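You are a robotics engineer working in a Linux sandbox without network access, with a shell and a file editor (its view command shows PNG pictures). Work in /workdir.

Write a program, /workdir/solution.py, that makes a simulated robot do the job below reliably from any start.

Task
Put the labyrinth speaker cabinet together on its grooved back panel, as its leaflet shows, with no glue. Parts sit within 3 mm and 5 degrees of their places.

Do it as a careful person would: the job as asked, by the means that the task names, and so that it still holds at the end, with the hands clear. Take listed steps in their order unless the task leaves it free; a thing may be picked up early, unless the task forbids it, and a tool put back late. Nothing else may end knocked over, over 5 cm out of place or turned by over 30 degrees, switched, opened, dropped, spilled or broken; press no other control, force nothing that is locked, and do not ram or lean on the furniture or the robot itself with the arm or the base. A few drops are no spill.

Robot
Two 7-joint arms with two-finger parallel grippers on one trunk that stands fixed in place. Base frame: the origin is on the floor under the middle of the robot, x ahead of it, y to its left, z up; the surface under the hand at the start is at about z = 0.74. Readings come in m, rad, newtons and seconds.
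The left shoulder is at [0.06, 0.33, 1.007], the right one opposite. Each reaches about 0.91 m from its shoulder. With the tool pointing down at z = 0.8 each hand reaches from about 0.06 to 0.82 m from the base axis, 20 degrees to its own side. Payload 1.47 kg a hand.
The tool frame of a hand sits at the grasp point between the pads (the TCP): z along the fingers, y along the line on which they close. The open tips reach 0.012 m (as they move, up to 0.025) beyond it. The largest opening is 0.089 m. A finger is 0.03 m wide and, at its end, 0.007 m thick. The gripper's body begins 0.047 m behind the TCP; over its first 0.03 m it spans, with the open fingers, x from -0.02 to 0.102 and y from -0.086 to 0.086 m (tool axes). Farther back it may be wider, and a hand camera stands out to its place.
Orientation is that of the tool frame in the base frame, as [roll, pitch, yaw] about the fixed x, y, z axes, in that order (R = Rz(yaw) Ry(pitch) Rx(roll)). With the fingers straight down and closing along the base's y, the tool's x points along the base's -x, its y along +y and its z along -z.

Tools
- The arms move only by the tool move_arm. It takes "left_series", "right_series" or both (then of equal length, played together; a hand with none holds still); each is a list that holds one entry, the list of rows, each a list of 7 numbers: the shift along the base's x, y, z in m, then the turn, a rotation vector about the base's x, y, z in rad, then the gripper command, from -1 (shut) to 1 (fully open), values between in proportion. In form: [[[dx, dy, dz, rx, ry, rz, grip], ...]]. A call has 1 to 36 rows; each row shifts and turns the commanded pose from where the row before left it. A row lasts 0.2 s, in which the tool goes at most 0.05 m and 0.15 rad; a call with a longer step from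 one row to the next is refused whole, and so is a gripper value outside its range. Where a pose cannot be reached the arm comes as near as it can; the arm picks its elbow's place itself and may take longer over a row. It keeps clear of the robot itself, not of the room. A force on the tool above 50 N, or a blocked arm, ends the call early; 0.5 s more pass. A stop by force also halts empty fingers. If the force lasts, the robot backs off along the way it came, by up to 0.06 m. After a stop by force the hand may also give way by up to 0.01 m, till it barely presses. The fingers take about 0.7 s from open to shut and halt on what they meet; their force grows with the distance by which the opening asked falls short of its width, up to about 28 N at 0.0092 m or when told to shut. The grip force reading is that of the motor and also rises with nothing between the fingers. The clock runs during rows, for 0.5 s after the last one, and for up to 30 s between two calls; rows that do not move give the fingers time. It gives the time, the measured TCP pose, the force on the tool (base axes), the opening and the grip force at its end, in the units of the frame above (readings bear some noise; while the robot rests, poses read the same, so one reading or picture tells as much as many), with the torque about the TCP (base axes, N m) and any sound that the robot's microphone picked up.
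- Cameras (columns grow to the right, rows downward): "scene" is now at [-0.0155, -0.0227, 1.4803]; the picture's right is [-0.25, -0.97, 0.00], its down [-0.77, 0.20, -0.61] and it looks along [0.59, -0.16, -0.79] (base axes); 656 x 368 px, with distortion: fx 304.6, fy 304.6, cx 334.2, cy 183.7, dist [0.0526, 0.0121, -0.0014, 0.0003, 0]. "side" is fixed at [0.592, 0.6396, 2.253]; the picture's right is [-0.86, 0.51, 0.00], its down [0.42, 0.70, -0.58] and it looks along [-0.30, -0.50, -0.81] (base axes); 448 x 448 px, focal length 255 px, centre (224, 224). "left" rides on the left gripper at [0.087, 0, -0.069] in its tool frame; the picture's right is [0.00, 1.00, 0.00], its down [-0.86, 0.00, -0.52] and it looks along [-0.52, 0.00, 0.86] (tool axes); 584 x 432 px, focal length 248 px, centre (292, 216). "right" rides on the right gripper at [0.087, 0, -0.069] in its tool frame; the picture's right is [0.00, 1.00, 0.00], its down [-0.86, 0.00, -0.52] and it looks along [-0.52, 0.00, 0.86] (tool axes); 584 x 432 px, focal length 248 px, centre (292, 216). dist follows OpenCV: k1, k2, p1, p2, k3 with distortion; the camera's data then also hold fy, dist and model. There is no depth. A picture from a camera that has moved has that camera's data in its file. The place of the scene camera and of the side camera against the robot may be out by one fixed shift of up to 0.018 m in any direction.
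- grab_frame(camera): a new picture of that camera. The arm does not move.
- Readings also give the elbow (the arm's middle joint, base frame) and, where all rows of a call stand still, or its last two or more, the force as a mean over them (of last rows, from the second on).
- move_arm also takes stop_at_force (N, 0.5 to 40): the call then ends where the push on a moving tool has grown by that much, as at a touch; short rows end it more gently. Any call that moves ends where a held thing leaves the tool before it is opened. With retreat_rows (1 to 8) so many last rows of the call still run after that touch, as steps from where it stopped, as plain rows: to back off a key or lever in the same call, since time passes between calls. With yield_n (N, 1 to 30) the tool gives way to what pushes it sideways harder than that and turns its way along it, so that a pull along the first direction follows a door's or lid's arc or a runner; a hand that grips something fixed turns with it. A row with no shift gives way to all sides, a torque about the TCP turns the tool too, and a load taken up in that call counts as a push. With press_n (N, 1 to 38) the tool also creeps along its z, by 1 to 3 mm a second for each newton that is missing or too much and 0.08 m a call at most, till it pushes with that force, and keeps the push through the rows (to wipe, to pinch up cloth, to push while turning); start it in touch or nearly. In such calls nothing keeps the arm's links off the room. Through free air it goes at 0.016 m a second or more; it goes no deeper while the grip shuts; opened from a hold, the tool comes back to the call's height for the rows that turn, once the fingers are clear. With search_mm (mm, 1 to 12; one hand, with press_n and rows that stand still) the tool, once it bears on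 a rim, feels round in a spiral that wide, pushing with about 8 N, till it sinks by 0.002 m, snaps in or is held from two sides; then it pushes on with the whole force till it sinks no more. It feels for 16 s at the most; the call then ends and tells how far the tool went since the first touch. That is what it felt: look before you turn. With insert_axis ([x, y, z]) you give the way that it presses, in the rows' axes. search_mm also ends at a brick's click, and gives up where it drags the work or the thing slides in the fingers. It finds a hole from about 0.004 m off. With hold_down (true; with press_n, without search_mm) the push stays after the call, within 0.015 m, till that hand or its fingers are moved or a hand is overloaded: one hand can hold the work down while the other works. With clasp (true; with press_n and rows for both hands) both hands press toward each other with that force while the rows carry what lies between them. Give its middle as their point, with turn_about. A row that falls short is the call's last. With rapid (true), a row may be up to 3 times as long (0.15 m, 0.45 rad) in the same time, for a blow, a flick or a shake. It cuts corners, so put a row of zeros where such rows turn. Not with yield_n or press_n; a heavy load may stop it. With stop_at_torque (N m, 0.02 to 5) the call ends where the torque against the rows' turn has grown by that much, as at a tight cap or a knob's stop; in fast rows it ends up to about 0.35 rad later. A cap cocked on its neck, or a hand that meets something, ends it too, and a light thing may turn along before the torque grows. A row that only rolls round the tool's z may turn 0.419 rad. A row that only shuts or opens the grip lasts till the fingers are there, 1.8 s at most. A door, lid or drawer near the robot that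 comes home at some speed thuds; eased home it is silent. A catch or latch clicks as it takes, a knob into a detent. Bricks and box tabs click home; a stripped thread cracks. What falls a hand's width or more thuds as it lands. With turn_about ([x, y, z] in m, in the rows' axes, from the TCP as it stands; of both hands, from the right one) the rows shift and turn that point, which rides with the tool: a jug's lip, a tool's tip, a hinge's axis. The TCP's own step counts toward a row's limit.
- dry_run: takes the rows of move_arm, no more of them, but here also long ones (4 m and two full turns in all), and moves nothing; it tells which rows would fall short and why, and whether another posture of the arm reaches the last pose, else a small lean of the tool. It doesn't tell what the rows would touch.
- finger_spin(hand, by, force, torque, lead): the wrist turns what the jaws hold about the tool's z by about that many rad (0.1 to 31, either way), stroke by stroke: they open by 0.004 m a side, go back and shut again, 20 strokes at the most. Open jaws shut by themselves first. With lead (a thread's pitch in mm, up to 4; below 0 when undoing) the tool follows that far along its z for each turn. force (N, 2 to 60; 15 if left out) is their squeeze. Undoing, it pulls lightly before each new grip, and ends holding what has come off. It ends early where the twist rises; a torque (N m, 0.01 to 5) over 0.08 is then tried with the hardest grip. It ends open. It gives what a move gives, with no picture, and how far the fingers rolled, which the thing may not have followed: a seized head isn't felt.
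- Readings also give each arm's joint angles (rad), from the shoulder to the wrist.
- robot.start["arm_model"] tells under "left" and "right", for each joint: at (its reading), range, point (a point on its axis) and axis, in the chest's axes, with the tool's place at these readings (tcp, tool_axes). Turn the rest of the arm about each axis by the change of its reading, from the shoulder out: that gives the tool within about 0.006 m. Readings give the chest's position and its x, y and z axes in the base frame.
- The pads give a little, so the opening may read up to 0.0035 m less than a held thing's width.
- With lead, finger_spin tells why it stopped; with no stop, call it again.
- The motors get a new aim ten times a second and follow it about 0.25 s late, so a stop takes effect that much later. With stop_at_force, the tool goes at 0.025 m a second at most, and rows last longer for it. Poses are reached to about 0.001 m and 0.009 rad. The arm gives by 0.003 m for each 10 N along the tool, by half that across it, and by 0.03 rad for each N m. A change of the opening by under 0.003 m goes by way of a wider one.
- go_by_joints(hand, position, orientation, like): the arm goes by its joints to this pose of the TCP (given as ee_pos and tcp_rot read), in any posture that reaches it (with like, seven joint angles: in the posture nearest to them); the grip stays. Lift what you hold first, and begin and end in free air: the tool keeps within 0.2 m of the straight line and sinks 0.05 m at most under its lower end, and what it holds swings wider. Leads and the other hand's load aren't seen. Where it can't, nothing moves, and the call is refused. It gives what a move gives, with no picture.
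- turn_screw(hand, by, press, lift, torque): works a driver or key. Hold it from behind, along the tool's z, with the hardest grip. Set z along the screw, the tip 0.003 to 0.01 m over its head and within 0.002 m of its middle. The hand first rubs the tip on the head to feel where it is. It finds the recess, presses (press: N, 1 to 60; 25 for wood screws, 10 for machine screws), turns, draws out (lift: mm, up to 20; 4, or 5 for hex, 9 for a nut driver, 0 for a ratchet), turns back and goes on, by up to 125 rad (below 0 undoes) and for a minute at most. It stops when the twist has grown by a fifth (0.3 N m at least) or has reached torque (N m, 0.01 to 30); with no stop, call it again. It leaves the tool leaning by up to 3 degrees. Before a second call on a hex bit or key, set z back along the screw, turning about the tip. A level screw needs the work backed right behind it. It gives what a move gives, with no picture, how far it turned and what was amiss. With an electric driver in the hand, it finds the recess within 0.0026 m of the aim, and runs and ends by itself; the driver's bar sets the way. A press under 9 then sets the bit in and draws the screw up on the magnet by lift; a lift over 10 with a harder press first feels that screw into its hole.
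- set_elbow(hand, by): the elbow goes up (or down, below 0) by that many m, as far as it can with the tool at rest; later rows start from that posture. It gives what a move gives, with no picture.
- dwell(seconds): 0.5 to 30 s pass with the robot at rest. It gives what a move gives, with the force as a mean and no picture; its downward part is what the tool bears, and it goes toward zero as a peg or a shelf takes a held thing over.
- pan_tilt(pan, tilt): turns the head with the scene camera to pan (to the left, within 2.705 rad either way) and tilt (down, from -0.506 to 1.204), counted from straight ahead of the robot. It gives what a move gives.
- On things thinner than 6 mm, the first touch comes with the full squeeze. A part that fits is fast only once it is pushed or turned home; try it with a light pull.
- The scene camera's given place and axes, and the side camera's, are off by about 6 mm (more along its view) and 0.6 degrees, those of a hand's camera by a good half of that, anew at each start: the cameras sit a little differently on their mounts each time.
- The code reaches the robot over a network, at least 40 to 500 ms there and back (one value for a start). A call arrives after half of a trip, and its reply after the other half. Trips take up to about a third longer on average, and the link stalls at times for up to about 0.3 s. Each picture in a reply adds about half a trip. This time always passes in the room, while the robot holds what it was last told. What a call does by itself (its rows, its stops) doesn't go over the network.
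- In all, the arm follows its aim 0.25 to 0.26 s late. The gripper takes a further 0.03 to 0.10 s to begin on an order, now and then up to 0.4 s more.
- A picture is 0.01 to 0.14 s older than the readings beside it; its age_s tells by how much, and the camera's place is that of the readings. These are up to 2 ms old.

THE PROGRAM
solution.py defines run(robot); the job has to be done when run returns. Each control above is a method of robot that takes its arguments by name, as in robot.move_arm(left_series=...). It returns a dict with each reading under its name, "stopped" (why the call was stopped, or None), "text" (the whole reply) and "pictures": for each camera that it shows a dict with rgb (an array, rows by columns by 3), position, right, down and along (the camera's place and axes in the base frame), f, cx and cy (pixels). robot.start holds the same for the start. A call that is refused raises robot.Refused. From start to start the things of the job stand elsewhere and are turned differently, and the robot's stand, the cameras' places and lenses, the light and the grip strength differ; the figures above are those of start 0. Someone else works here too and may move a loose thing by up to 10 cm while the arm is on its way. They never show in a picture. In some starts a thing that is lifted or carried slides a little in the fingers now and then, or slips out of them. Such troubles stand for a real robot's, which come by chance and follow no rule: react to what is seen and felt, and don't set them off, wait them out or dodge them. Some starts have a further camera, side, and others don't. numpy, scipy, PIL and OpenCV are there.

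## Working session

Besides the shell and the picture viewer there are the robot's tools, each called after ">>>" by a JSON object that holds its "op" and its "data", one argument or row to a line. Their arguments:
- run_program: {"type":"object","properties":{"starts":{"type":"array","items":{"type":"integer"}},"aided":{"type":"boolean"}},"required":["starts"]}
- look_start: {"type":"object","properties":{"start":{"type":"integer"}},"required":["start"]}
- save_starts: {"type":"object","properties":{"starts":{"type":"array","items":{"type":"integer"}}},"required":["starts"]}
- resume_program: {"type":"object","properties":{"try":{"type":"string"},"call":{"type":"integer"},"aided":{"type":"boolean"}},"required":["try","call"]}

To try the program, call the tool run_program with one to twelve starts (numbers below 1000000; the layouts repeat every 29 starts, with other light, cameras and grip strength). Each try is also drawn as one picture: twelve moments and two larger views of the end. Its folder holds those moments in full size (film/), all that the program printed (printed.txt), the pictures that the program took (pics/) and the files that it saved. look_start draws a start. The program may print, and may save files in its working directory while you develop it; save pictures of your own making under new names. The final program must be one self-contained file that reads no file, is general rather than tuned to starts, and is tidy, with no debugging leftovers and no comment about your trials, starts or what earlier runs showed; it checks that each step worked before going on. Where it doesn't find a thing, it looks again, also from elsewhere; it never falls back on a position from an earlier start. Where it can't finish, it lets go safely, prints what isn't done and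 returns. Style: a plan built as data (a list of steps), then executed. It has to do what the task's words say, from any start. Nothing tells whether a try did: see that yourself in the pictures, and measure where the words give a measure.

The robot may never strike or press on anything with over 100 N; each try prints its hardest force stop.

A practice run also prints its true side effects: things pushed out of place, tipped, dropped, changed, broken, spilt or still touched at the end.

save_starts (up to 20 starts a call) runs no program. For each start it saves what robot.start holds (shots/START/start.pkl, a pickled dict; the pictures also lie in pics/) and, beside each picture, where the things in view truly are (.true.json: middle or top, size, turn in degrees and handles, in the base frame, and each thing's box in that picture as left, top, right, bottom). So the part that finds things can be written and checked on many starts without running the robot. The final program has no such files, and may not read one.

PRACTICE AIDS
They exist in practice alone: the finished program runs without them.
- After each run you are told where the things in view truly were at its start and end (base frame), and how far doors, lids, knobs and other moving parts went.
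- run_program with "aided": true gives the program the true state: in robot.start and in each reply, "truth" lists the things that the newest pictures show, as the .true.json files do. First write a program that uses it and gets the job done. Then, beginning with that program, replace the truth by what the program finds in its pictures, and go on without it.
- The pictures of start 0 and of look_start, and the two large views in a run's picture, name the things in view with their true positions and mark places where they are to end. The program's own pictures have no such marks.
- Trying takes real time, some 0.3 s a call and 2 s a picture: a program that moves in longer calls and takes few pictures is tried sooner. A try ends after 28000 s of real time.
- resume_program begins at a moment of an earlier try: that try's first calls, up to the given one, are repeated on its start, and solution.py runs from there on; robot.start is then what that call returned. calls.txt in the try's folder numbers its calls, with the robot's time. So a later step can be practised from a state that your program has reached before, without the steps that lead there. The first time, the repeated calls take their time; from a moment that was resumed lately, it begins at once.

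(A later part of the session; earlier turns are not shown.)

```bash
cd /workdir; sed -n 1,330p src/g_bench.py
```

```text
# ---------------------------------------------------------------- the bench: looking, moving, picking

KIT = [(PANEL, 0.0075, []), (BAFFLE, 0.034, []), (RACK, 0.01, IN_RACK), (BLOCK, 0.01, IN_BLOCK),
       (DAMPER, 0.023, []), (DAMPER, 0.023, [])]
SURVEY_EYES = {'left': [(0.47, 0.01, 1.18), (0.65, 0.19, 1.15), (0.67, 0.37, 1.15)],
               'right': [(0.47, -0.05, 1.18), (0.65, -0.25, 1.15), (0.62, -0.47, 1.15)]}
SURVEY_SHIFTS = [(0, 0, 0), (-0.05, 0.07, -0.04), (-0.08, -0.07, 0.03)]
# Heading from the arm's bearing, pitch, distance, and where the camera aims beside the panel's middle.
CALIBRATION_LOOKS = [(30, 10, 0.26, (0, 0.11, 0)), (100, 0, 0.17, (0, -0.06, 0)), (170, 15, 0.22, (-0.03, 0.1, 0)),
                     (200, -15, 0.19, (0, 0, 0)), (250, 0, 0.25, (0, -0.11, 0))]
# Where to start fitting a known body, and with which reaches in pixels.
NEARBY = [(np.zeros(3), (5, 3, 2, 1.5, 1.5)), (np.zeros(3), (14, 10, 7, 5, 3, 2, 1.5, 1.5))]
FARTHER = [(spin(UP * k * np.pi / 4)[:, 0] * 0.01, (8, 5, 3, 2, 1.5, 1.5)) for k in range(8)]
# How a board may stand in its groove: how high each of its ends is, and how far it leans (degrees).
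POSTURES = [(*ends, 0) for ends in grid(*[(0, GROOVE_DEPTH)] * 2)] + [(0, 0, lean) for lean in (8, -8, 10.5, -10.5)]
OPEN_AIR_X = 0.77
STEEP, SLANTING = 13 * DEG, -13 * DEG
FAINT_DOWEL, PLAIN_DOWEL = 0.2, 0.42


def looking_at(point, heading, pitch, distance):
    """The tool pose whose camera sees the point from that distance, clear of the fingers."""
    axes = spin(UP * heading) @ spin((0, pitch, 0)) @ DOWNWARD
    camera = pose(axes=axes) @ CAMERA_MOUNT
    return pose(point - unit(camera[:3, 2] - 0.2 * camera[:3, 1]) * distance - camera[:3, 3], axes=axes)


def broadside(dowel):
    """The pitch of a look that shows a dowel's length."""
    return SLANTING if abs(dowel.T[2, 2]) > 0.7 else STEEP


class Bench:
    def __init__(self, robot):
        self.robot = robot
        self.arms = [Arm(robot, name, self.report) for name in ('left', 'right')]
        self.bodies, self.missing, self.failed_grasps, self.hemmed_in = [], [], [], []
        self.panel = self.clutter = None
        self.searched_in_vain = False

    def report(self, reply):
        for arm in self.arms:
            arm.read(reply)

    def other(self, arm):
        return self.arms[arm is self.arms[0]]

    def riders(self, body):
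        return [other for other in self.bodies if other.carrier is body]

    # -------- moving

    def bulk(self, arm):
        """Points on the hand and its load, in the tool frame."""
        points = gripper_points(WIDEST if arm.grip > 0.07 else 0.03)
        return np.vstack([points, apply(arm.load.T, arm.load.shape.corners)]) if arm.load else points

    def above_all(self, arm, T):
        """The pose raised till the hand and its load pass over everything, and within reach."""
        points = self.bulk(arm)
        tops = [apply(b.where(), b.shape.corners)[:, 2].max() for b in self.bodies if not b.in_hand()]
        lack = max(tops + [0.81]) + 0.02 - apply(T, points)[:, 2].min()
        return arm.within_reach(raised(T, max(lack, 0)))

    def route(self, arm, goal):
        """The paths up, over and down to a pose, which turn only where there is room."""
        start, end = self.above_all(arm, arm.aim), self.above_all(arm, goal)
        turning = np.linalg.norm(gap(start, end)[1]) > 0.4
        limit = OPEN_AIR_X - np.linalg.norm(self.bulk(arm)[:, :2], axis=1).max()
        first, last = [shifted(T, AXES[0] * min(limit - T[0, 3], 0) * turning) for T in (start, end)]
        rise = arm.line(arm.aim, start, 0.02) + [start] + arm.line(start, first)
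        over = [self.above_all(arm, T) for T in arm.swing(first, last)] or [last]
        return rise, over, arm.line(last, end) + [end] + arm.line(end, goal, 0.02)

    def travel(self, arm, goal, alone=True):
        if alone:
            self.park(self.other(arm))
        rise, over, sink = self.route(arm, goal)
        stop = None
        if not (arm.at_ease() or arm.load) or not arm.can_follow(rise + over + sink):
            first, last = [arm.within_reach(raised(T, max(0.98 - T[2, 3], 0)), 0.02) for T in (rise[-1], over[-1])]
            stop = arm.send(rise + arm.line(rise[-1], first)) or arm.fly(last)
            rise, over, sink = self.route(arm, goal)
        stop = stop or arm.send(rise + over + sink)
        if stop:
            self.failed_grasps.append((arm, goal))
            raise Trouble(f'the {arm.name} arm did not get there: {stop}')

    def park(self, arm):
        if np.linalg.norm(gap(arm.aim, arm.parking)[0]) > 0.1:
            self.travel(arm, arm.parking, alone=False)

    def bad_luck(self, arm, tools):
        """An extra cost for tool poses near those that have failed."""
        cost = np.zeros(tools.shape[:-2])
        for hand, T in self.failed_grasps:
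            near = np.linalg.norm(tools[..., :3, 3] - T[:3, 3], axis=-1) < 0.09
            cost += 3 * (hand is arm) * near * (np.abs(tools[..., :3, :3] - T[:3, :3]).max((-1, -2)) < 0.15)
        return cost

    # -------- looking

    def picture(self, arm):
        return View(arm, self.robot.grab_frame(camera=arm.name)['pictures'][arm.name], self.arms)

    def look(self, arm, T, alone=True):
        self.travel(arm, self.above_all(arm, arm.within_reach(T, 0.02)), alone)
        return self.picture(arm)

    def survey(self, aside=(0, 0, 0)):
        """Pictures of the whole table from above."""
        views = []
        for arm in self.arms:
            if not arm.load:
                arm.grip = WIDEST
                axes = spin(UP * arm.side * 90 * DEG) @ spin((0, 20 * DEG, 0)) @ DOWNWARD
                views += [self.look(arm, pose(eye - axes @ CAMERA_MOUNT[:3, 3] + aside, axes=axes))
                          for eye in SURVEY_EYES[arm.name]]
        return views

    def calibrate(self):
        """Finds how each camera sits on its hand, by looking at the panel from all round."""
        views, middle = [], self.panel.T[:3, 3]
        for arm in self.arms[::-1]:
            for turn, pitch, distance, aside in CALIBRATION_LOOKS:
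                heading = arm.bearing(pose(middle, axes=DOWNWARD)) + arm.side * turn * DEG
                views.append(self.look(arm, looking_at(middle + spin(UP * heading) @ aside, heading, pitch * DEG, distance)))
        fit(self.panel, views, self.bodies, ON_TABLE, (12, 10, 8, 6, 4, 3, 2, 1.5, 1.5), self.arms)
        checks = [fit(replace(self.panel), [view], self.bodies, SEATED * 1e-2, (1.5,)) for view in views]
        if min(check.support for check in checks if check.count > 100) < 0.45:
            raise Trouble('does not show alike from all sides', self.panel)

    def search(self, body, riders, views, area=BENCH, sweep=np.pi):
        """Looks for a body that stands as before, turned by up to sweep. Tells whether it was found."""
        shape = composite(body.shape, [(r.shape, r.T) for r in riders]) if riders else body.shape
        sights = [Sight(view, self.bodies) for view in views]
        step = np.clip(shape.half.max() / 12, 5 * MM, 8 * MM)
        poses, scores = climb(shape, scatter(shape, body.T, sights, step, area, sweep), sights, step)
        if not len(poses) or scores[0] < 0.4:
            return False
        body.T = poses[0]
        self.bodies += [body] + riders
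        fit(body, views, self.bodies, reaches=(4, 3, 2, 1.5))
        return True

    def find_kit(self):
        """Looks for the whole kit, if need be anew from elsewhere."""
        for aside in SURVEY_SHIFTS:
            try:
                return self.make_out_kit(self.survey(aside))
            except Trouble as trouble:
                print(trouble)
                self.bodies = []
        raise Trouble('the kit cannot be found')

    def make_out_kit(self, views):
        for arm in self.arms:
            arm.mount = CAMERA_MOUNT.copy()
            warmth = np.concatenate([view.warmth[:245].ravel() for view in views if view.arm is arm])
            arm.cast = np.median(warmth[np.abs(warmth) < 0.3])
        for shape, height, riders in KIT:
            body = Body(shape, pose(UP * (TABLE + height)))
            if not self.search(body, [Body(s, T.copy(), body, SEATED if s is DOWEL else ON_TABLE) for s, T in riders], views):
                raise Trouble(f'found no {shape.name}')
            if shape is PANEL:
                self.panel = body
                fit(body, views, self.bodies, ON_TABLE, (8, 6, 4, 3, 2), self.arms)
                self.calibrate()
            if shape is BAFFLE:
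                self.bodies.append(Body(REST, body.T @ UNDER_BAFFLE))
        self.clutter = Clutter([Sight(view, self.bodies) for view in views])

    def track(self, body, views):
        """Corrects a body's pose by the pictures, and tries farther afield as long as it fits badly."""
        before, fits = body.T, []
        for aside, reaches in NEARBY + FARTHER * (body.carrier is None):
            body.T = shifted(before, aside)
            result = fit(body, views, self.bodies, body.play, reaches)
            fits.append((result.merit - 0.05 * bool(fits), result, body.T))
            if result.support > 0.75 or result.count < 20:
                break
        _, result, body.T = max(fits, key=lambda entry: entry[0])
        return result

    def refit(self, body, views, least=0.5):
        """Follows a body that the pictures ought to show."""
        before = body.T
        if self.track(body, views).support < least:
            body.T = before
            raise Trouble('is not where it was', body)

    def sight_dowel(self, part, views):
        """Corrects the pose of a loose dowel by close pictures, and tells whether they show it."""
        sights = [Sight(view, [b for b in self.bodies if b is not part]) for view in views]
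        yaws = np.arange(0, np.pi, 0.15) if abs(part.T[2, 2]) < 0.2 else [0]
        turned = [turned_about(part.T[:3, 3], UP * yaw) @ part.T for yaw in yaws]
        shifts = grid(range(-16, 17, 2), range(-16, 17, 2), [0]) * MM
        nearby = np.array([shifted(T, shift) for T in turned for shift in shifts])
        poses, scores = climb(DOWEL, nearby, sights, 3 * MM, ANY_WAY if part.play is FREE else LEVEL, 10)
        if scores[0] > PLAIN_DOWEL:
            part.T = min(poses[0] @ np.array(FLIPS), key=lambda T: np.linalg.norm(gap(T, part.T)[1]))
        return scores[0] > PLAIN_DOWEL

    def check_hold(self, part, views):
        """Corrects a held part's pose by the pictures, allowing that it has slid or has only seemed to."""
        before, fits = part.T, []
        slides = np.outer(np.r_[0, 3:16:1.5], unit(-part.carrier.T[2, :3] * (1, 0, 1)))
        if part.shape is DOWEL:
            slides = np.outer((0, 3, -3, 6, -6), before[:3, 2] * (1, 0, 1))
        play = IN_HAND * (1, 1, 1, 5 if part.shape is BAFFLE else 1, 1, 1)
        gripped = pose(inverse(part.carrier.grasp.T)[:3, 3], axes=before[:3, :3])
        starts = [(T, 0, (2, 1.5, 1.5)) for T in (before, gripped)]
        starts += [(shifted(before, slide * MM), 0.06 * slide.any(), (8, 5, 3, 2, 1.5, 1.5)) for slide in slides]
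        for start, doubt, reaches in starts:
            part.T = start
            result = fit(part, views, self.bodies, play, reaches)
            doubt += min(40 * np.linalg.norm(gap(start, part.T)[0]), 0.15)
            fits.append((result.merit - doubt, result.support, part.T))
        _, support, part.T = max(fits, key=lambda entry: entry[0])
        if support < 0.6 and fit(part, views, self.bodies, np.array(FREE) / 2, (5, 3, 2, 1.5, 1.5)).support < 0.65:
            part.T = before
            raise Astray('has moved in the fingers', part)

    def check_seat(self, board, views):
        """Corrects the pose of a board on the panel by whether it leans, or has an end on the rim of its groove."""
        if board.shape not in BOARDS or board.carrier is not self.panel:
            return
        before, foot, fits = board.T, -UP * board.shape.half[2], []
        flat = pose(np.r_[apply(before, foot)[:2], BOARD_HEIGHT], axes=board.shape.laid_flat(before))
        for first, second, lean in POSTURES:
            pitch = (first - second) / 2 / board.shape.half[0]
            board.T = raised(flat, (first + second) / 2) @ turned_about(foot, (lean * DEG, 0, 0)) @ pose(axes=spin((0, pitch, 0)))
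            result = fit(board, views, self.bodies, ON_RIM, (4, 3, 2, 1.5, 1.5))
            fits.append((result.merit - 0.06 * bool(fits), result, board.T))
        _, result, T = max(fits, key=lambda entry: entry[0])
        moved = np.abs(apply(T, board.shape.corners) - apply(before, board.shape.corners)).max()
        board.T = T if moved > 4 * MM and result.count >= 60 and result.support > 0.6 else before

    # -------- finding things again

    def look_around(self, point, distance=0.28, pitch=STEEP):
        """Pictures of a place from three sides."""
        arm = min((a for a in self.arms if not a.load), key=lambda a: np.linalg.norm(point - a.shoulder))
        arm.grip = WIDEST
        bearing = arm.bearing(pose(point, axes=DOWNWARD))
        looks = [looking_at(point, bearing + arm.side * turn * DEG, lean, distance)
                 for turn, lean in ((70, pitch), (165, min(pitch, 0)), (260, pitch))]
        return [self.look(arm, T) for T in looks[::1 if arm.joints[6] < 0 else -1]]

    def lose(self, body):
        riders = self.riders(body)
        body.pass_to(None)
        self.bodies = [b for b in self.bodies if b is not body and b not in riders]
        self.missing.append((body, riders))

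    def audit(self, views, point, suspects=()):
        """Corrects the poses of all that stands near the point, and gives up as missing what is not there."""
        for body in sorted(self.bodies, key=lambda b: b.carrier is not None):
            faint = body.shape is REST or (body.shape is DOWEL and getattr(body.carrier, 'shape', None) is not BLOCK)
            far = np.linalg.norm((body.where()[:3, 3] - point)[:2]) > 0.16
            if faint or far or body not in self.bodies or body.in_hand():
                continue
            self.check_seat(body, views)
            before = body.T
            result = self.track(body, views)
            if result.count < 100 or result.support < 0.6:
                body.T = before
            if result.count >= 60 and result.support < (0.6 if body in suspects else 0.35 if body.carrier else 0.5):
                self.lose(body)

    def guesses(self, part, sights, area):
        """The likeliest poses of a fallen part with their scores, in groups: flat, leaning, and tipped over."""
        shape, last = part.shape, toppled(part.shape, part.T)
        terrain, step = Terrain(self.bodies), np.clip(shape.half.max() / 8, 3 * MM, 12 * MM)
        for leaning, spacing in ((False, step), (True, 1.5 * step)):
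            places = grid(np.arange(*area[:, 0], spacing), np.arange(*area[:, 1], spacing))
            poses = strew(shape, terrain, sights, places[self.clutter.depth_at(places) < 0.004], spacing, leaning)
            if shape is DOWEL:
                low = poses[:, 2, 3] - DOWEL.depth_below(poses) < TABLE + (0.072 if self.searched_in_vain else 0.065)
                yield climb(shape, poses[low], sights, step, ANY_WAY if leaning else LEVEL, 60)
            else:
                yield climb(shape, np.concatenate([poses, last[:1]]), sights, step, ANY_WAY, 60)
        yield climb(shape, last, sights, step / 2, ANY_WAY)

    def overlaps(self, part):
        """Whether the part's pose would have it inside another part."""
        points = apply(part.where(), 0.75 * part.shape.core)
        return any(box_distance(points, body.where(), body.shape.half).min() < -3 * MM
                   for body in self.bodies if body.shape in (*BOARDS, PANEL, BAFFLE))

    def search_fallen(self, part, views, area):
        """Looks for a board or damper that may lie in any way. Returns the pictures if they show it."""
        shape, terrain, fits = part.shape, Terrain(self.bodies), []
        for poses, scores in self.guesses(part, [Sight(view, self.bodies) for view in views], area):
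            for T, score in zip(*distinct(shape, poses[scores > 0.2], scores[scores > 0.2], 8, 0.01)):
                for flip in [flip for flip in FLIPS if (T @ flip)[2, 2] > 0] if shape is BAFFLE else FLIPS[:1]:
                    part.T = T @ flip
                    for play, bonus in ((FREE, 0), (ON_TABLE, 0.04)):
                        result = fit(part, views, self.bodies, play, (5, 3, 2, 1.5, 1.5))
                        if result.support > (0.55 if self.searched_in_vain else 0.7) and not self.overlaps(part):
                            fits.append((result.merit + 0.2 * score + bonus, result.support, part.T, play))
                        part.T = terrain.bedded(shape, part.T)
            fits.sort(key=lambda entry: -entry[0])
            if fits and fits[0][1] > 0.8:
                break
        if fits:
            part.T, part.play = fits[0][2:]
            part.T[2, 3] = max(part.T[2, 3], TABLE + shape.depth_below(part.T))
            self.find_holes(part, views)
        return views if fits else None

    def search_dowel(self, part, views, area):
        """Looks for a dowel, and returns the close pictures that confirm it. One that
        fell right over its hole in the block is felt for there first."""
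        for block, (_, T) in [(b, hole) for b in self.bodies if b.shape is BLOCK for hole in IN_BLOCK]:
            last, *others = [np.linalg.norm((block.T @ T - S)[:2, 3]) for S in [part.T]
                             + [b.where() for b in self.riders(block)] + [S for _, S in self.failed_grasps]]
            if last < 0.01 and min(others, default=1) > 0.02:
                part.T, part.carrier, part.play = T, block, SEATED
                return views
        sights = [Sight(view, self.bodies) for view in views]
        for play, (poses, scores) in zip((ON_TABLE, FREE)[:1 + self.searched_in_vain], self.guesses(part, sights, area)):
            for T in distinct(DOWEL, poses[scores > FAINT_DOWEL], scores[scores > FAINT_DOWEL], 3, 0.03, True)[0]:
                part.T, part.play = T, play
                close = self.look_around(T[:3, 3], 0.17, broadside(part))
                if self.sight_dowel(part, close) and rate(DOWEL, part.T[None], sights, 0) > FAINT_DOWEL / 2:
                    return close
        return None
```

```bash
cd /workdir; sed -n 331,600p src/g_bench.py
```

```text
    def find_holes(self, part, views):
        """Turns the pose of a long wall over if its holes are on the other edge, and tells whether it did."""
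        same, other = [sum(view.hole_darkness(part, part.where(view.tools) @ flip, self.bodies)
                           for view in views) for flip in FLIPS[::2]]
        if part.shape is LONG_WALL and other > same:
            part.T = part.T @ FLIPS[2]
            return True
        return False

    def seek(self, views, area):
        """Searches an area in the pictures for all that is missing."""
        for body, riders in list(self.missing):
            last = body.T
            if body.shape not in HANDLING:
                found = self.search(body, riders, views, area, np.pi / 3)
            elif found := (self.search_dowel if body.shape is DOWEL else self.search_fallen)(body, views, area):
                body.sightings = tuple(found)
                self.bodies += [body] + riders
            if found:
                self.missing.remove((body, riders))
            else:
                body.T = last

    def withdraw(self, arm):
        """Takes a hand up and out of the work."""
        if not arm.load and arm.grip < arm.opening - 3 * MM:
            arm.set_grip(min(arm.opening + 0.01, WIDEST))
        if self.above_all(arm, arm.aim)[2, 3] > arm.aim[2, 3] + MM:
            arm.feel(arm.within_reach(backed(arm.aim, 0.02)), 12)
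            arm.move(self.above_all(arm, arm.aim))

    def unload(self, arm):
        """Sets down what a hand holds, however that lies in the fingers."""
        self.withdraw(arm)
        if arm.load:
            part = arm.load
            stands = self.free_stands(part, stances=[pose(axes=part.shape.laid_flat(DOWNWARD @ part.T[:3, :3]))])
            self.set_down(part, min(stands, key=lambda T: arm.strain(T @ inverse(part.T))), blind=True)

    def recover(self, trouble):
        """After a setback, clears the hands and finds out anew where things are."""
        body = trouble and trouble.body
        if isinstance(trouble, (Astray, Blocked)) and body.in_hand():
            self.unload(body.carrier)
        elif isinstance(trouble, Blocked):
            return self.set_free(body)
        loose_dowel = body and body.shape is DOWEL and (body.sightings or not body.carrier)
        if body in self.bodies and (isinstance(trouble, Astray) or loose_dowel):
            self.lose(body)
        for arm in self.arms:
            self.withdraw(arm)
        if body and not self.missing:
            point = np.r_[body.where()[:2, 3], TABLE + 0.03]
            self.audit(self.look_around(point), point, [body])
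        return self.find_missing()

    def find_missing(self):
        """Looks where things were last, then all over the table, then into the cabinet and under the baffle."""
        for pitch in (STEEP, SLANTING):
            if self.missing:
                self.search_around(self.missing[0][0].T[:2, 3], pitch)
        for aside in SURVEY_SHIFTS:
            if self.missing:
                self.seek(self.survey(aside), BENCH)
        for end in (-0.06, 0.06):
            if self.missing and self.panel in self.bodies:
                self.search_around(apply(self.panel.T, (end, 0, 0))[:2])
        for baffle in [b for b in self.bodies if b.shape is BAFFLE and self.missing and self.panel in self.bodies]:
            before = replace(baffle)
            self.put_aside(baffle, before)
            self.search_around(before.where()[:2, 3])
        self.searched_in_vain = bool(self.missing)
        if self.missing:
            raise Trouble('is nowhere to be seen', self.missing[0][0])

    def search_around(self, place, pitch=STEEP):
        point = np.r_[place, TABLE + 0.03]
        views = self.look_around(point, pitch=pitch)
        self.seek(views, np.clip(place + np.array([[-0.13], [0.13]]), *BENCH))
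        self.audit(views, point)

    def set_free(self, part):
        """Gets a part out to where it can be gripped well. If it comes up again, another way is tried."""
        planner, clearing = Planner(self, part, [[part.where()]]), Body(CLEARING, pose(part.where()[:3, 3]))
        attempt = self.hemmed_in.count(part) % 4
        self.hemmed_in.append(part)
        if pluck := attempt % 2 == 0 and planner.choose_pluck():
            return self.pluck(part, *pluck)
        if drag := attempt < 3 and planner.choose_drag():
            return self.drag(part, *drag)
        for other in planner.in_the_way() + [part]:
            self.put_aside(other, clearing)

    def pluck(self, part, arm, grasp):
        self.pick(part, arm, grasp, np.eye(4))
        self.unload(arm)
        self.lose(part)

    def drag(self, part, arm, tool, shift):
        arm.grip = 0
        self.travel(arm, self.above_all(arm, tool))
        arm.feel(raised(tool, -0.01), 2)
        start = arm.aim
        if abs(start[2, 3] - tool[2, 3]) > 6 * MM:
            self.failed_grasps.append((arm, tool))
            raise Astray('is not under the fingertips', part)
        arm.send([start] * 4 + arm.line(start, shifted(start, shift), 0.005), press_n=5, **PRESS_DOWN)
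        self.lose(part)
        part.T = shifted(part.T, gap(start, arm.T)[0])
        arm.move(self.above_all(arm, arm.aim))

    def clear_hands(self):
        for task, arm in [(task, arm) for task in (self.unload, self.park) for arm in self.arms]:
            try:
                task(arm)
            except (Trouble, self.robot.Refused) as trouble:
                print(f'The {arm.name} hand is not clear: {trouble}')

    # -------- picking and setting down

    def close_on(self, arm, part, grasp):
        """From the look at a part to holding it."""
        tool = grasp.onto(part.where())
        arm.move(backed(tool, 0.035), still=0)
        stopped = arm.feel(tool, 6) or arm.settle(tool, min(grasp.width / 12, MM), tries=3)
        stopped = (stopped and np.linalg.norm(gap(arm.T, tool)[0]) > 2 * MM) or arm.set_grip(0)
        if stopped or not -4.5 * MM < arm.opening - grasp.width < 2 * MM + grasp.slack:
            self.failed_grasps.append((arm, tool))
            arm.set_grip(grasp.opening)
            arm.feel(arm.within_reach(backed(tool, 0.06)), 12)
            raise Trouble('does not come between the fingers', part)
        if isinstance(part.carrier, Arm):
            part.carrier.load = None
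        for dowel in [b for b in self.bodies if b.shape is DOWEL and b.carrier is part.carrier is self.panel]:
            if dowel is not part and dowel.distance_from(part) < -MM:
                dowel.pass_to(part)
        part.pass_to(arm)
        nominal = inverse(grasp.T)
        shift, turn = gap(nominal, part.T)
        part.T = pose(nominal[:3, 3] + shift * (1, 0, 1), axes=spin(turn * (0, 1, 0)) @ nominal[:3, :3])
        arm.load, arm.grasp = part, grasp

    def pick(self, part, arm, grasp, symmetry):
        """Picks a part up, unless a close look shows it so far off that the grasp has to be chosen anew."""
        part.T = part.T @ symmetry
        arm.grip, expected = grasp.opening, part.where()
        if part.shape is DOWEL and not part.carrier:
            view = self.look(arm, looking_at(expected[:3, 3], heading_of(expected @ grasp.T), broadside(part), 0.16))
            if not self.sight_dowel(part, [view, *part.sightings[:2 * (part.play is FREE)]]):
                raise Astray('is not where it was', part)
        self.travel(arm, arm.within_reach(backed(grasp.onto(expected), 0.075)))
        view = self.picture(arm)
        if part.carrier:
            self.refit(part.carrier, [view])
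        if part.shape is not DOWEL:
            self.refit(part, [view, *part.sightings])
        shift, turn = gap(expected, part.where())
        if np.linalg.norm(shift) > 6 * MM or np.linalg.norm(turn) > 8 * DEG:
            return
        self.close_on(arm, part, grasp)
        part.play, part.sightings = ON_TABLE, ()
        if arm.feel(arm.within_reach(raised(arm.aim, 0.016), 0.002), 15):
            raise Trouble('is caught', part)

    def release(self, arm):
        """Opens the fingers a little and draws them back along themselves."""
        arm.set_grip(max(arm.grasp.width, arm.opening) + 0.01)
        arm.feel(backed(arm.aim, 0.012), 8)
        arm.move(arm.within_reach(backed(arm.aim, 0.06)))

    def free_stands(self, part, *avoid, stances=None):
        """Poses at which a part could stand clear of all else: the baffle on its rest or the rack, if it can."""
        shape, found = part.shape, []
        others = [b for b in self.bodies if part not in (b, b.carrier)] + [Body(CABINET, self.panel.T), *avoid]
        floors = [(apply(b.where(), grid(*[np.linspace(-1, 1, 9)] * 2, [1]) * (b.shape.half - (0.02, 0.02, 0))), b)
                  for base in (REST, RACK) for b in others if b.shape is base and shape is BAFFLE]
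        floors.append((grid(np.arange(0.33, 0.7, 0.03), np.arange(-0.39, 0.4, 0.03), [TABLE]), None))
        for places, base in floors:
            for stance, yaw in product(stances or HANDLING[shape].stances, np.arange(6) * 30 * DEG):
                poses = np.array([pose(p + UP * shape.depth_below(stance), yaw) @ stance for p in places])
                points = apply(poses, shape.skin[::1 + len(shape.skin) // 300])
                room = np.min([box_distance(points, b.where(), b.shape.half).min(1) for b in others if b is not base]
                              + [-self.clutter.depth_at(points).max(1), points[..., 0].min(1) - 0.27], axis=0)
                aside = np.linalg.norm(places[:, :2] - (base.where()[:2, 3] if base else (0.46, 0)), axis=1)
                merit = 3 * np.minimum(room, 0.07) - aside * (6 if base else 0.5)
                found += list(distinct(shape, poses[room > 0.025], merit[room > 0.025], 3, 0.1)[0])
            if found:
                return found
        raise Trouble('has no free place to be set down on', part)

    def set_down(self, part, stand, blind=False):
        arm = part.carrier
        self.travel(arm, self.above_all(arm, stand @ inverse(part.T)))
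        if not blind and part.shape is not DOWEL:
            self.check_hold(part, [self.picture(arm)])
        tool = stand @ inverse(part.T)
        arm.move(raised(tool, 0.05 if blind else 0.015))
        arm.feel(raised(tool, -0.004), 3)
        arm.let_go()
        self.release(arm)
        part.T = pose(np.r_[part.T[:2, 3], stand[2, 3]], axes=stand[:3, :3])

    def hand_over(self, part, grasp, offer):
        giver, taker = part.carrier, self.other(part.carrier)
        self.travel(giver, offer @ inverse(part.T))
        taker.grip = grasp.opening
        self.travel(taker, backed(part.where() @ grasp.T, 0.12), alone=False)
        taker.move(backed(part.where() @ grasp.T, 0.07))
        self.check_hold(part, [self.picture(taker), self.picture(giver)])
        self.close_on(taker, part, grasp)
        giver.set_grip(giver.grasp.opening)
        giver.move(backed(giver.aim, 0.1))

    def deliver(self, part, entries, fitting=True):
        """Gets the part into a hand that can take it through one of the entries, and returns that one's index."""
        for _ in range(8):
            planner = Planner(self, part, entries, fitting)
            if not isinstance(part.carrier, Arm):
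                self.pick(part, *planner.choose_pick())
                continue
            move, symmetry, target = planner.choose_move()
            part.T = part.T @ inverse(symmetry)
            if move == 'enter':
                return target
            if move == 'set down':
                self.set_down(part, target)
            else:
                self.hand_over(part, *target)
        raise Trouble('does not come into the right grasp', part)

    def make_room(self, parts):
        """With both hands free, puts aside those of the parts that reach into the space of the cabinet."""
        for part in sorted(parts, key=lambda b: -b.where()[2, 3]):
            if part.distance_from(Body(CABINET, self.panel.T)) < 0.015 and not any(arm.load for arm in self.arms):
                self.put_aside(part)

    def put_aside(self, part, *avoid):
        stands = self.free_stands(part, *avoid)
        self.set_down(part, stands[self.deliver(part, [[T] for T in stands], fitting=False)])
```

```bash
cd /workdir; cat src/h_steps.py
```

```text
# ---------------------------------------------------------------- putting parts in their places

MOST_SETBACKS = 8


class Fitting:
    """A way to put a part in its seat. Poses here are those of the part, relative to the seat."""
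    play, obstructions = SEATED, ()

    def __init__(self, bench, part, step):
        self.bench, self.part, self.step = bench, part, step
        self.place = step.seat
        self.arm = None

    def seat(self):
        return self.bench.panel.T @ self.place

    def tool(self, T):
        return self.seat() @ T @ inverse(self.part.T)

    def offset(self):
        return inverse(self.seat()) @ self.part.where()

    def carry_out(self):
        self.prepare()
        entry = self.fetch()
        self.arm = self.part.carrier
        try:
            self.put(entry)
            self.arm.let_go()
        except Astray:
            if self.arm.load or np.linalg.norm(self.offset()[:2, 3]) > 0.015:
                raise
        self.bench.release(self.arm)
        self.part.carrier, self.part.T, self.part.play = self.bench.panel, self.place.copy(), self.play
        for dowel in self.bench.riders(self.part):
            dowel.pass_to(self.bench.panel)
        self.check()
        if not self.step.holds(self.bench, self.part):
            raise Trouble('does not sit in its place', self.part)

    def prepare(self):
        self.bench.make_room([b for b in self.bench.bodies if b is not self.part and not b.carrier
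                              and (b.sightings or b.shape in self.obstructions)])

    def fetch(self):
        return self.bench.deliver(self.part, [[self.seat() @ T for T in entry] for entry in self.entries()])

    def look(self):
        view = self.bench.picture(self.arm)
        self.bench.check_hold(self.part, [view])
        self.bench.refit(self.bench.panel, [view])
        return view

    def come_over(self, T):
        """Brings the part over the pose T, and looks."""
        self.bench.travel(self.arm, self.bench.above_all(self.arm, self.tool(T)))
        self.look()
        self.arm.move(self.bench.above_all(self.arm, self.tool(T)), still=0)

    def check(self):
        """Measures how the part sits, from above and from the side, once the fingers are off it."""
        arm, bench = self.arm, self.bench
        aside = arm.aim[:3, 1] * np.copysign(0.1, arm.aim[:3, 1] @ (arm.shoulder - arm.aim[:3, 3]))
        views = [bench.picture(arm), bench.look(arm, shifted(arm.aim, aside))]
        bench.refit(bench.panel, views)
        bench.check_seat(self.part, views)
        bench.refit(self.part, views)


class Righting(Fitting):
    """A board that leans in its groove is squeezed upright by the fingers."""

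    def fetch(self):
        bench, self.part.T = self.bench, self.place.copy()
        arm, grasp, symmetry = Planner(bench, self.part, [[self.seat()]]).choose_pick()
        grasp = replace(grasp, T=symmetry @ grasp.T, opening=grasp.opening + 8 * MM)
        arm.grip = grasp.opening
        bench.travel(arm, arm.within_reach(backed(self.seat() @ grasp.T, 0.075)))
        bench.refit(bench.panel, [bench.picture(arm)])
        bench.close_on(arm, self.part, grasp)

    def put(self, entry):
        self.arm.send([], still=5, press_n=4, **PRESS_DOWN)


class Dropping(Fitting):
    """A damper is lowered between two dividers."""
    play = SEATED * (1, 4, 2, 2, 2, 8)

    def entries(self):
        return [[np.eye(4)]]

    def put(self, entry):
        self.come_over(np.eye(4))
        for aside in (0, 0, 1, -1, 2, -2):
            self.arm.feel(self.tool(pose((0, 0, 0.06))), 5)
            self.look()
            self.arm.settle(self.tool(pose((aside * MM, 0, 0.057))), 0.4 * MM)
            self.arm.feel(self.tool(pose((aside * MM, 0, -0.003))), 4)
            if self.offset()[2, 3] < 2 * MM:
                return
            self.arm.feel(raised(self.arm.aim, 0.06 - self.offset()[2, 3]), 8)
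        raise Trouble('does not take the damper', self.bench.panel)


class Tilting(Fitting):
    """A part comes down tilted, so that one edge of it finds its way in first, and is then pressed
    through a row of stations into its seat, which lies depth deeper. Heights count from the rim."""
    sides, before = (1, -1), ()
    asides = ((0, 0), (0, 0), (-1.5, 0), (1.5, 0), (0, 1), (0, -1))
    precision, enough = 0.35 * MM, 3 * MM

    def entries(self):
        return [[self.tilted(side, self.stations[0], 0), np.eye(4)] for side in self.sides]

    def descend(self, T):
        """Sinks the part to just over the pose, and finds out whether it has slid in the fingers."""
        self.arm.feel(self.tool(raised(T, 3 * MM)), 3)
        self.look()

    def touch_down(self, T):
        """Sinks the part till it touches. If that is above the rim, it hangs lower in the fingers than it seemed to."""
        self.arm.feel(self.tool(T), 1.5)
        self.part.T = inverse(self.arm.T) @ raised(self.part.where(), min(self.sunk(), 0))

    def press(self, poses, force=4, still=3):
        """Leads the part through the poses, all at its present height, while pushing it down."""
        tools = [self.tool(T) for T in poses]
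        path = [T for a, b in zip([self.arm.aim] + tools, tools) for T in self.arm.line(a, b, 0.005) + [b] * 2]
        self.arm.send(path, still, press_n=force, **PRESS_DOWN)

    def sunk(self):
        return self.depth - self.heights().min()

    def work_in(self, target):
        self.press([target(station, -self.sunk()) for station in self.stations[1:]])
        return self.sunk() > 3 * MM

    def put(self, entry):
        arm, side = self.arm, self.sides[entry]
        route = self.before + self.stations[:1]
        self.come_over(self.tilted(side, route[0], 6 * MM))
        arm.move(self.tool(self.tilted(side, route[0], 0.016)), still=0)
        for attempt, aside in enumerate(self.asides):
            def target(station, height):
                return shifted(self.tilted(side, station, height), np.r_[aside, 0] * MM)

            self.descend(target(route[0], 2 * MM))
            for station in route:
                if arm.settle(self.tool(target(station, 2 * MM)), self.precision, 1.3 * self.part.shape.half.max()):
                    raise Trouble(f'is not clear for the {self.part.shape.name}', self.bench.panel)
            self.touch_down(target(self.stations[0], -5 * MM))
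            if self.work_in(target):
                self.press([], 9, 10)
                if self.heights().max() < self.enough + attempt * 0.6 * MM:
                    return
            arm.feel(raised(arm.aim, max(self.sunk(), 0) + 6 * MM), 12)
        raise Trouble(f'does not take the {self.part.shape.name}', self.bench.panel)


class Slotting(Tilting):
    """A board slides till its lowest edge meets the side of its groove, and is then set upright.
    Stations: along, across (mm), roll, pitch (degrees)."""
    depth, precision, enough = GROOVE_DEPTH, 0.6 * MM, 1.8 * MM

    def tilted(self, side, station, height):
        along, across, roll, pitch = station
        corner = self.part.shape.half * (1, side, -1)
        return (pose((along * MM, side * across * MM, self.depth + height))
                @ turned_about(corner, (0, pitch * DEG, 0)) @ turned_about(corner, (-side * roll * DEG, 0, 0)))

    def heights(self):
        return apply(self.offset(), self.part.shape.corners[::2])[:, 2] + self.part.shape.half[2]


class DividerSlotting(Slotting):
    stations = ((-2, -1.5, 12, 0), (-2, 1, 12, 0), (-2, 0.3, 0, 0), (1, 0, 0, 0), (0, 0, 0, 0))


class ShortWallSlotting(Slotting):
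    stations = ((0, -2, 12, 0), (0, 1, 12, 0), (0, 0, 0, 0))
    obstructions = (BAFFLE,)


class LongWallSlotting(ShortWallSlotting):
    """It leans outwards, and first squares the ends of the boards that already stand."""
    sides = (1,)
    before = ((-1.5, 5, 12, 1),)
    stations = ((-1.5, -1.5, 12, 1), (1, -1.5, 12, 1), (0.3, 0.7, 12, 0), (0, 0, 0, 0))

    def look(self):
        if self.bench.find_holes(self.part, [super().look()]):
            raise Trouble('is upside down', self.part)


class Pegging(Tilting):
    """A dowel, which the fingers hide, leans along the wall and slides to the rim of its hole.
    Stations: along (mm), pitch (degrees)."""
    depth, enough = 16 * MM, 12 * MM
    stations = ((-2, 16), (0.7, 16), (0.3, 0), (0, 0))

    def tilted(self, side, station, height):
        along, pitch = station
        corner = DOWEL.half * (side, 0, -1)
        return pose((side * along * MM, 0, self.depth + height)) @ turned_about(corner, (0, side * pitch * DEG, 0))

    def entries(self):
        return [[self.tilted(side, self.stations[0], 0), self.tilted(side, self.stations[-1], 0)] for side in self.sides]

    def heights(self):
        T = self.offset()
        return np.array([T[2, 3] - DOWEL.depth_below(T) + DOWEL.half[2]])

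    def look(self):
        bench, view = self.bench, self.bench.picture(self.arm)
        bench.refit(bench.panel, [view])
        mouth = Body(MOUTH, pose(np.r_[self.step.seat[:2, 3], 31.5 * MM]), bench.panel)
        fit(mouth, [view], [b for b in bench.bodies if b.shape is not LONG_WALL], MOUTH_PLAY, (4, 3, 2, 1.5))
        self.place = pose(np.r_[mouth.T[:2, 3], self.step.seat[2, 3]])

    def descend(self, T):
        self.arm.feel(self.tool(raised(T, 0.012)), 3)
        self.look()
        if self.arm.feel(self.tool(T), 1.5):
            self.part.T = self.part.T @ pose((0, 0, self.depth - self.heights()[0] - 0.5 * MM))
            self.arm.feel(raised(self.arm.aim, 2 * MM), 8)

    def check(self):
        """Pushes the dowel home with the shut fingertips, and takes its height from where they stop."""
        arm = self.arm
        arm.set_grip(0)
        top = pose(apply(self.seat(), (0, 0, DOWEL.half[2])) + UP * finger_reach(0), axes=tool_axes(heading_of(arm.T)))
        arm.move(raised(top, 0.018))
        if arm.feel(raised(top, -6 * MM), 3):
            arm.send([], still=5, press_n=8)
        excess = arm.T[2, 3] - top[2, 3]
        arm.move(raised(arm.aim, 0.03))
        if excess < -2.5 * MM:
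            raise Astray('is not in its hole', self.part)
        self.part.T = raised(self.part.T, excess)


class Capping(Tilting):
    """The baffle comes down with its free end raised, catches the two dowels by the hand, and is
    laid flat. Stations: along (mm), pitch (degrees)."""
    play, depth, sides = FREE, 14 * MM, (1,)
    stations = ((2, 10), (0, 0))
    # For each end, its stations and the height (mm) under which its dowels have entered.
    ends = ((((1.5, 10), (-0.8, 10)), 11), (((0, 5), (0, 2)), 9))
    shakes = ((0, 0), (0.7, -0.2), (-0.7, 0.2), (0, 0.5), (0, -0.5), (1, 0.3), (-1, -0.3))

    def tilted(self, side, station, height):
        along, pitch = station
        return pose((along * MM, 0, self.depth + height)) @ turned_about((0.088, 0, -0.006), (0, pitch * DEG, 0))

    def heights(self):
        return apply(self.offset(), [(0.088, 0, -0.006), (-0.085, 0, -0.006)])[:, 2] + 0.006

    def work_in(self, target):
        """Shakes one end after the other, across (mm) and round (degrees), till it sinks."""
        for end, (stations, entered) in enumerate(self.ends):
            for across, yaw in self.shakes:
                shake = pose((0, across * MM, 0)) @ turned_about((0.085, 0, 0), UP * yaw * DEG)
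                self.press([shake @ target(station, -self.sunk()) for station in stations])
                if self.heights()[end] < entered * MM:
                    break
            else:
                return False
        return super().work_in(target)

    def inspect(self):
        middle = self.seat()[:3, 3]
        views = self.bench.look_around(middle)
        self.bench.audit(views, middle, self.bench.riders(self.bench.panel))
        if set(undone(self.bench)) - {self.step}:
            raise Trouble('the cabinet is not as it was left')
        return views

    def prepare(self):
        """Inspects the cabinet while it is open, as the baffle will hide it."""
        self.inspect()

    def look(self):
        self.bench.check_hold(self.part, [self.bench.picture(self.arm)])

    def check(self):
        self.bench.refit(self.part, self.inspect(), 0.7)


@dataclass(eq=False)
class Step:
    name: str
    shape: Shape
    seat: np.ndarray
    fitting: type

    def holds(self, bench, part):
        """Whether the part sits in this step's seat."""
        shift, turn = gap(self.seat, part.T)
        rise = (apply(part.T, self.shape.corners) - apply(self.seat, self.shape.corners))[:, 2].max()
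        return (part.shape is self.shape and part.carrier is bench.panel and rise < 3.5 * MM
                and np.linalg.norm(shift) < 2.5 * MM and np.linalg.norm(turn) < 4 * DEG)

    def leans(self, bench, part):
        """Whether the part stands in this step's groove, and only leans."""
        foot = -UP * self.shape.half[2]
        return (self.shape in BOARDS and part.carrier is bench.panel and abs(part.T[2, 1]) > 4 * DEG
                and np.linalg.norm(apply(part.T, foot) - apply(self.seat, foot)) < 2.5 * MM)

    def done(self, bench):
        return any(self.holds(bench, part) for part in bench.bodies)

    def claim(self, bench):
        """Counts a part as fitted that has been found again right in this step's seat."""
        handling = HANDLING[self.shape]
        for part, turn in product(bench.bodies, handling.symmetries[:handling.fitting_turns]):
            T = inverse(bench.panel.T) @ part.where() @ turn
            if part.sightings and self.holds(bench, Body(part.shape, T, bench.panel)):
                part.T, part.carrier, part.play, part.sightings = T, bench.panel, self.fitting.play, ()


def seat(x, y, z, yaw=0):
    return pose(np.array([x, y, z]) * MM, yaw * DEG)


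PLAN = [
    Step('first divider', DIVIDER, seat(-38, -18.8, 31.5, 90), DividerSlotting),
    Step('second divider', DIVIDER, seat(12, 18.8, 31.5, -90), DividerSlotting),
    Step('third divider', DIVIDER, seat(62, -18.8, 31.5, 90), DividerSlotting),
    Step('first damper', DAMPER, seat(-13, 0, 30.5), Dropping),
    Step('second damper', DAMPER, seat(37, 0, 30.5), Dropping),
    Step('first short wall', SHORT_WALL, seat(-109, 0, 31.5, 90), ShortWallSlotting),
    Step('second short wall', SHORT_WALL, seat(109, 0, 31.5, -90), ShortWallSlotting),
    Step('first long wall', LONG_WALL, seat(0, -69, 31.5, 180), LongWallSlotting),
    Step('second long wall', LONG_WALL, seat(0, 69, 31.5), LongWallSlotting),
    Step('first dowel', DOWEL, seat(-85, -69, 60.5), Pegging),
    Step('second dowel', DOWEL, seat(85, -69, 60.5), Pegging),
    Step('third dowel', DOWEL, seat(85, 69, 60.5), Pegging),
    Step('fourth dowel', DOWEL, seat(-85, 69, 60.5), Pegging),
    Step('baffle', BAFFLE, seat(0, 0, 67.5), Capping),
]


def carry_out(bench, step):
    """Takes the part that is most in the way, or else the nearest one, to the step's seat."""
    for held in [arm.load for arm in bench.arms if arm.load and arm.load.shape is not step.shape]:
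        bench.put_aside(held)
    loose = [b for b in bench.bodies if b.shape is step.shape and not any(s.holds(bench, b) for s in PLAN)]
    part = min(loose, key=lambda b: (not isinstance(b.carrier, Arm), not step.leans(bench, b),
                                     b.carrier is not bench.panel, not b.sightings, b.where()[0, 3]))
    (Righting if step.leans(bench, part) else step.fitting)(bench, part, step).carry_out()


def undone(bench):
    return [step for step in PLAN if not step.done(bench)]


def assemble(bench):
    """Works through the plan. After a setback it finds out how things stand, and goes on from there."""
    setback, setbacks = None, dict.fromkeys(PLAN, 0)
    while setback or undone(bench):
        step = (undone(bench) or PLAN[-1:])[0]
        try:
            if setback or bench.missing:
                bench.recover(setback)
                setback = None
                for open_step in undone(bench):
                    open_step.claim(bench)
            else:
                carry_out(bench, step)
        except Trouble as trouble:
            print(f'{step.name}: {trouble}')
            setback = trouble
            setbacks[step] += 1
            if setbacks[step] > MOST_SETBACKS:
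                raise


def run(robot):
    bench = Bench(robot)
    try:
        bench.find_kit()
        assemble(bench)
    except Exception as trouble:
        print(f'Cannot go on: {trouble}')
    bench.clear_hands()
    names = ', '.join(step.name for step in undone(bench))
    print(f'Not done: {names}' if names else 'The cabinet is assembled.')
```

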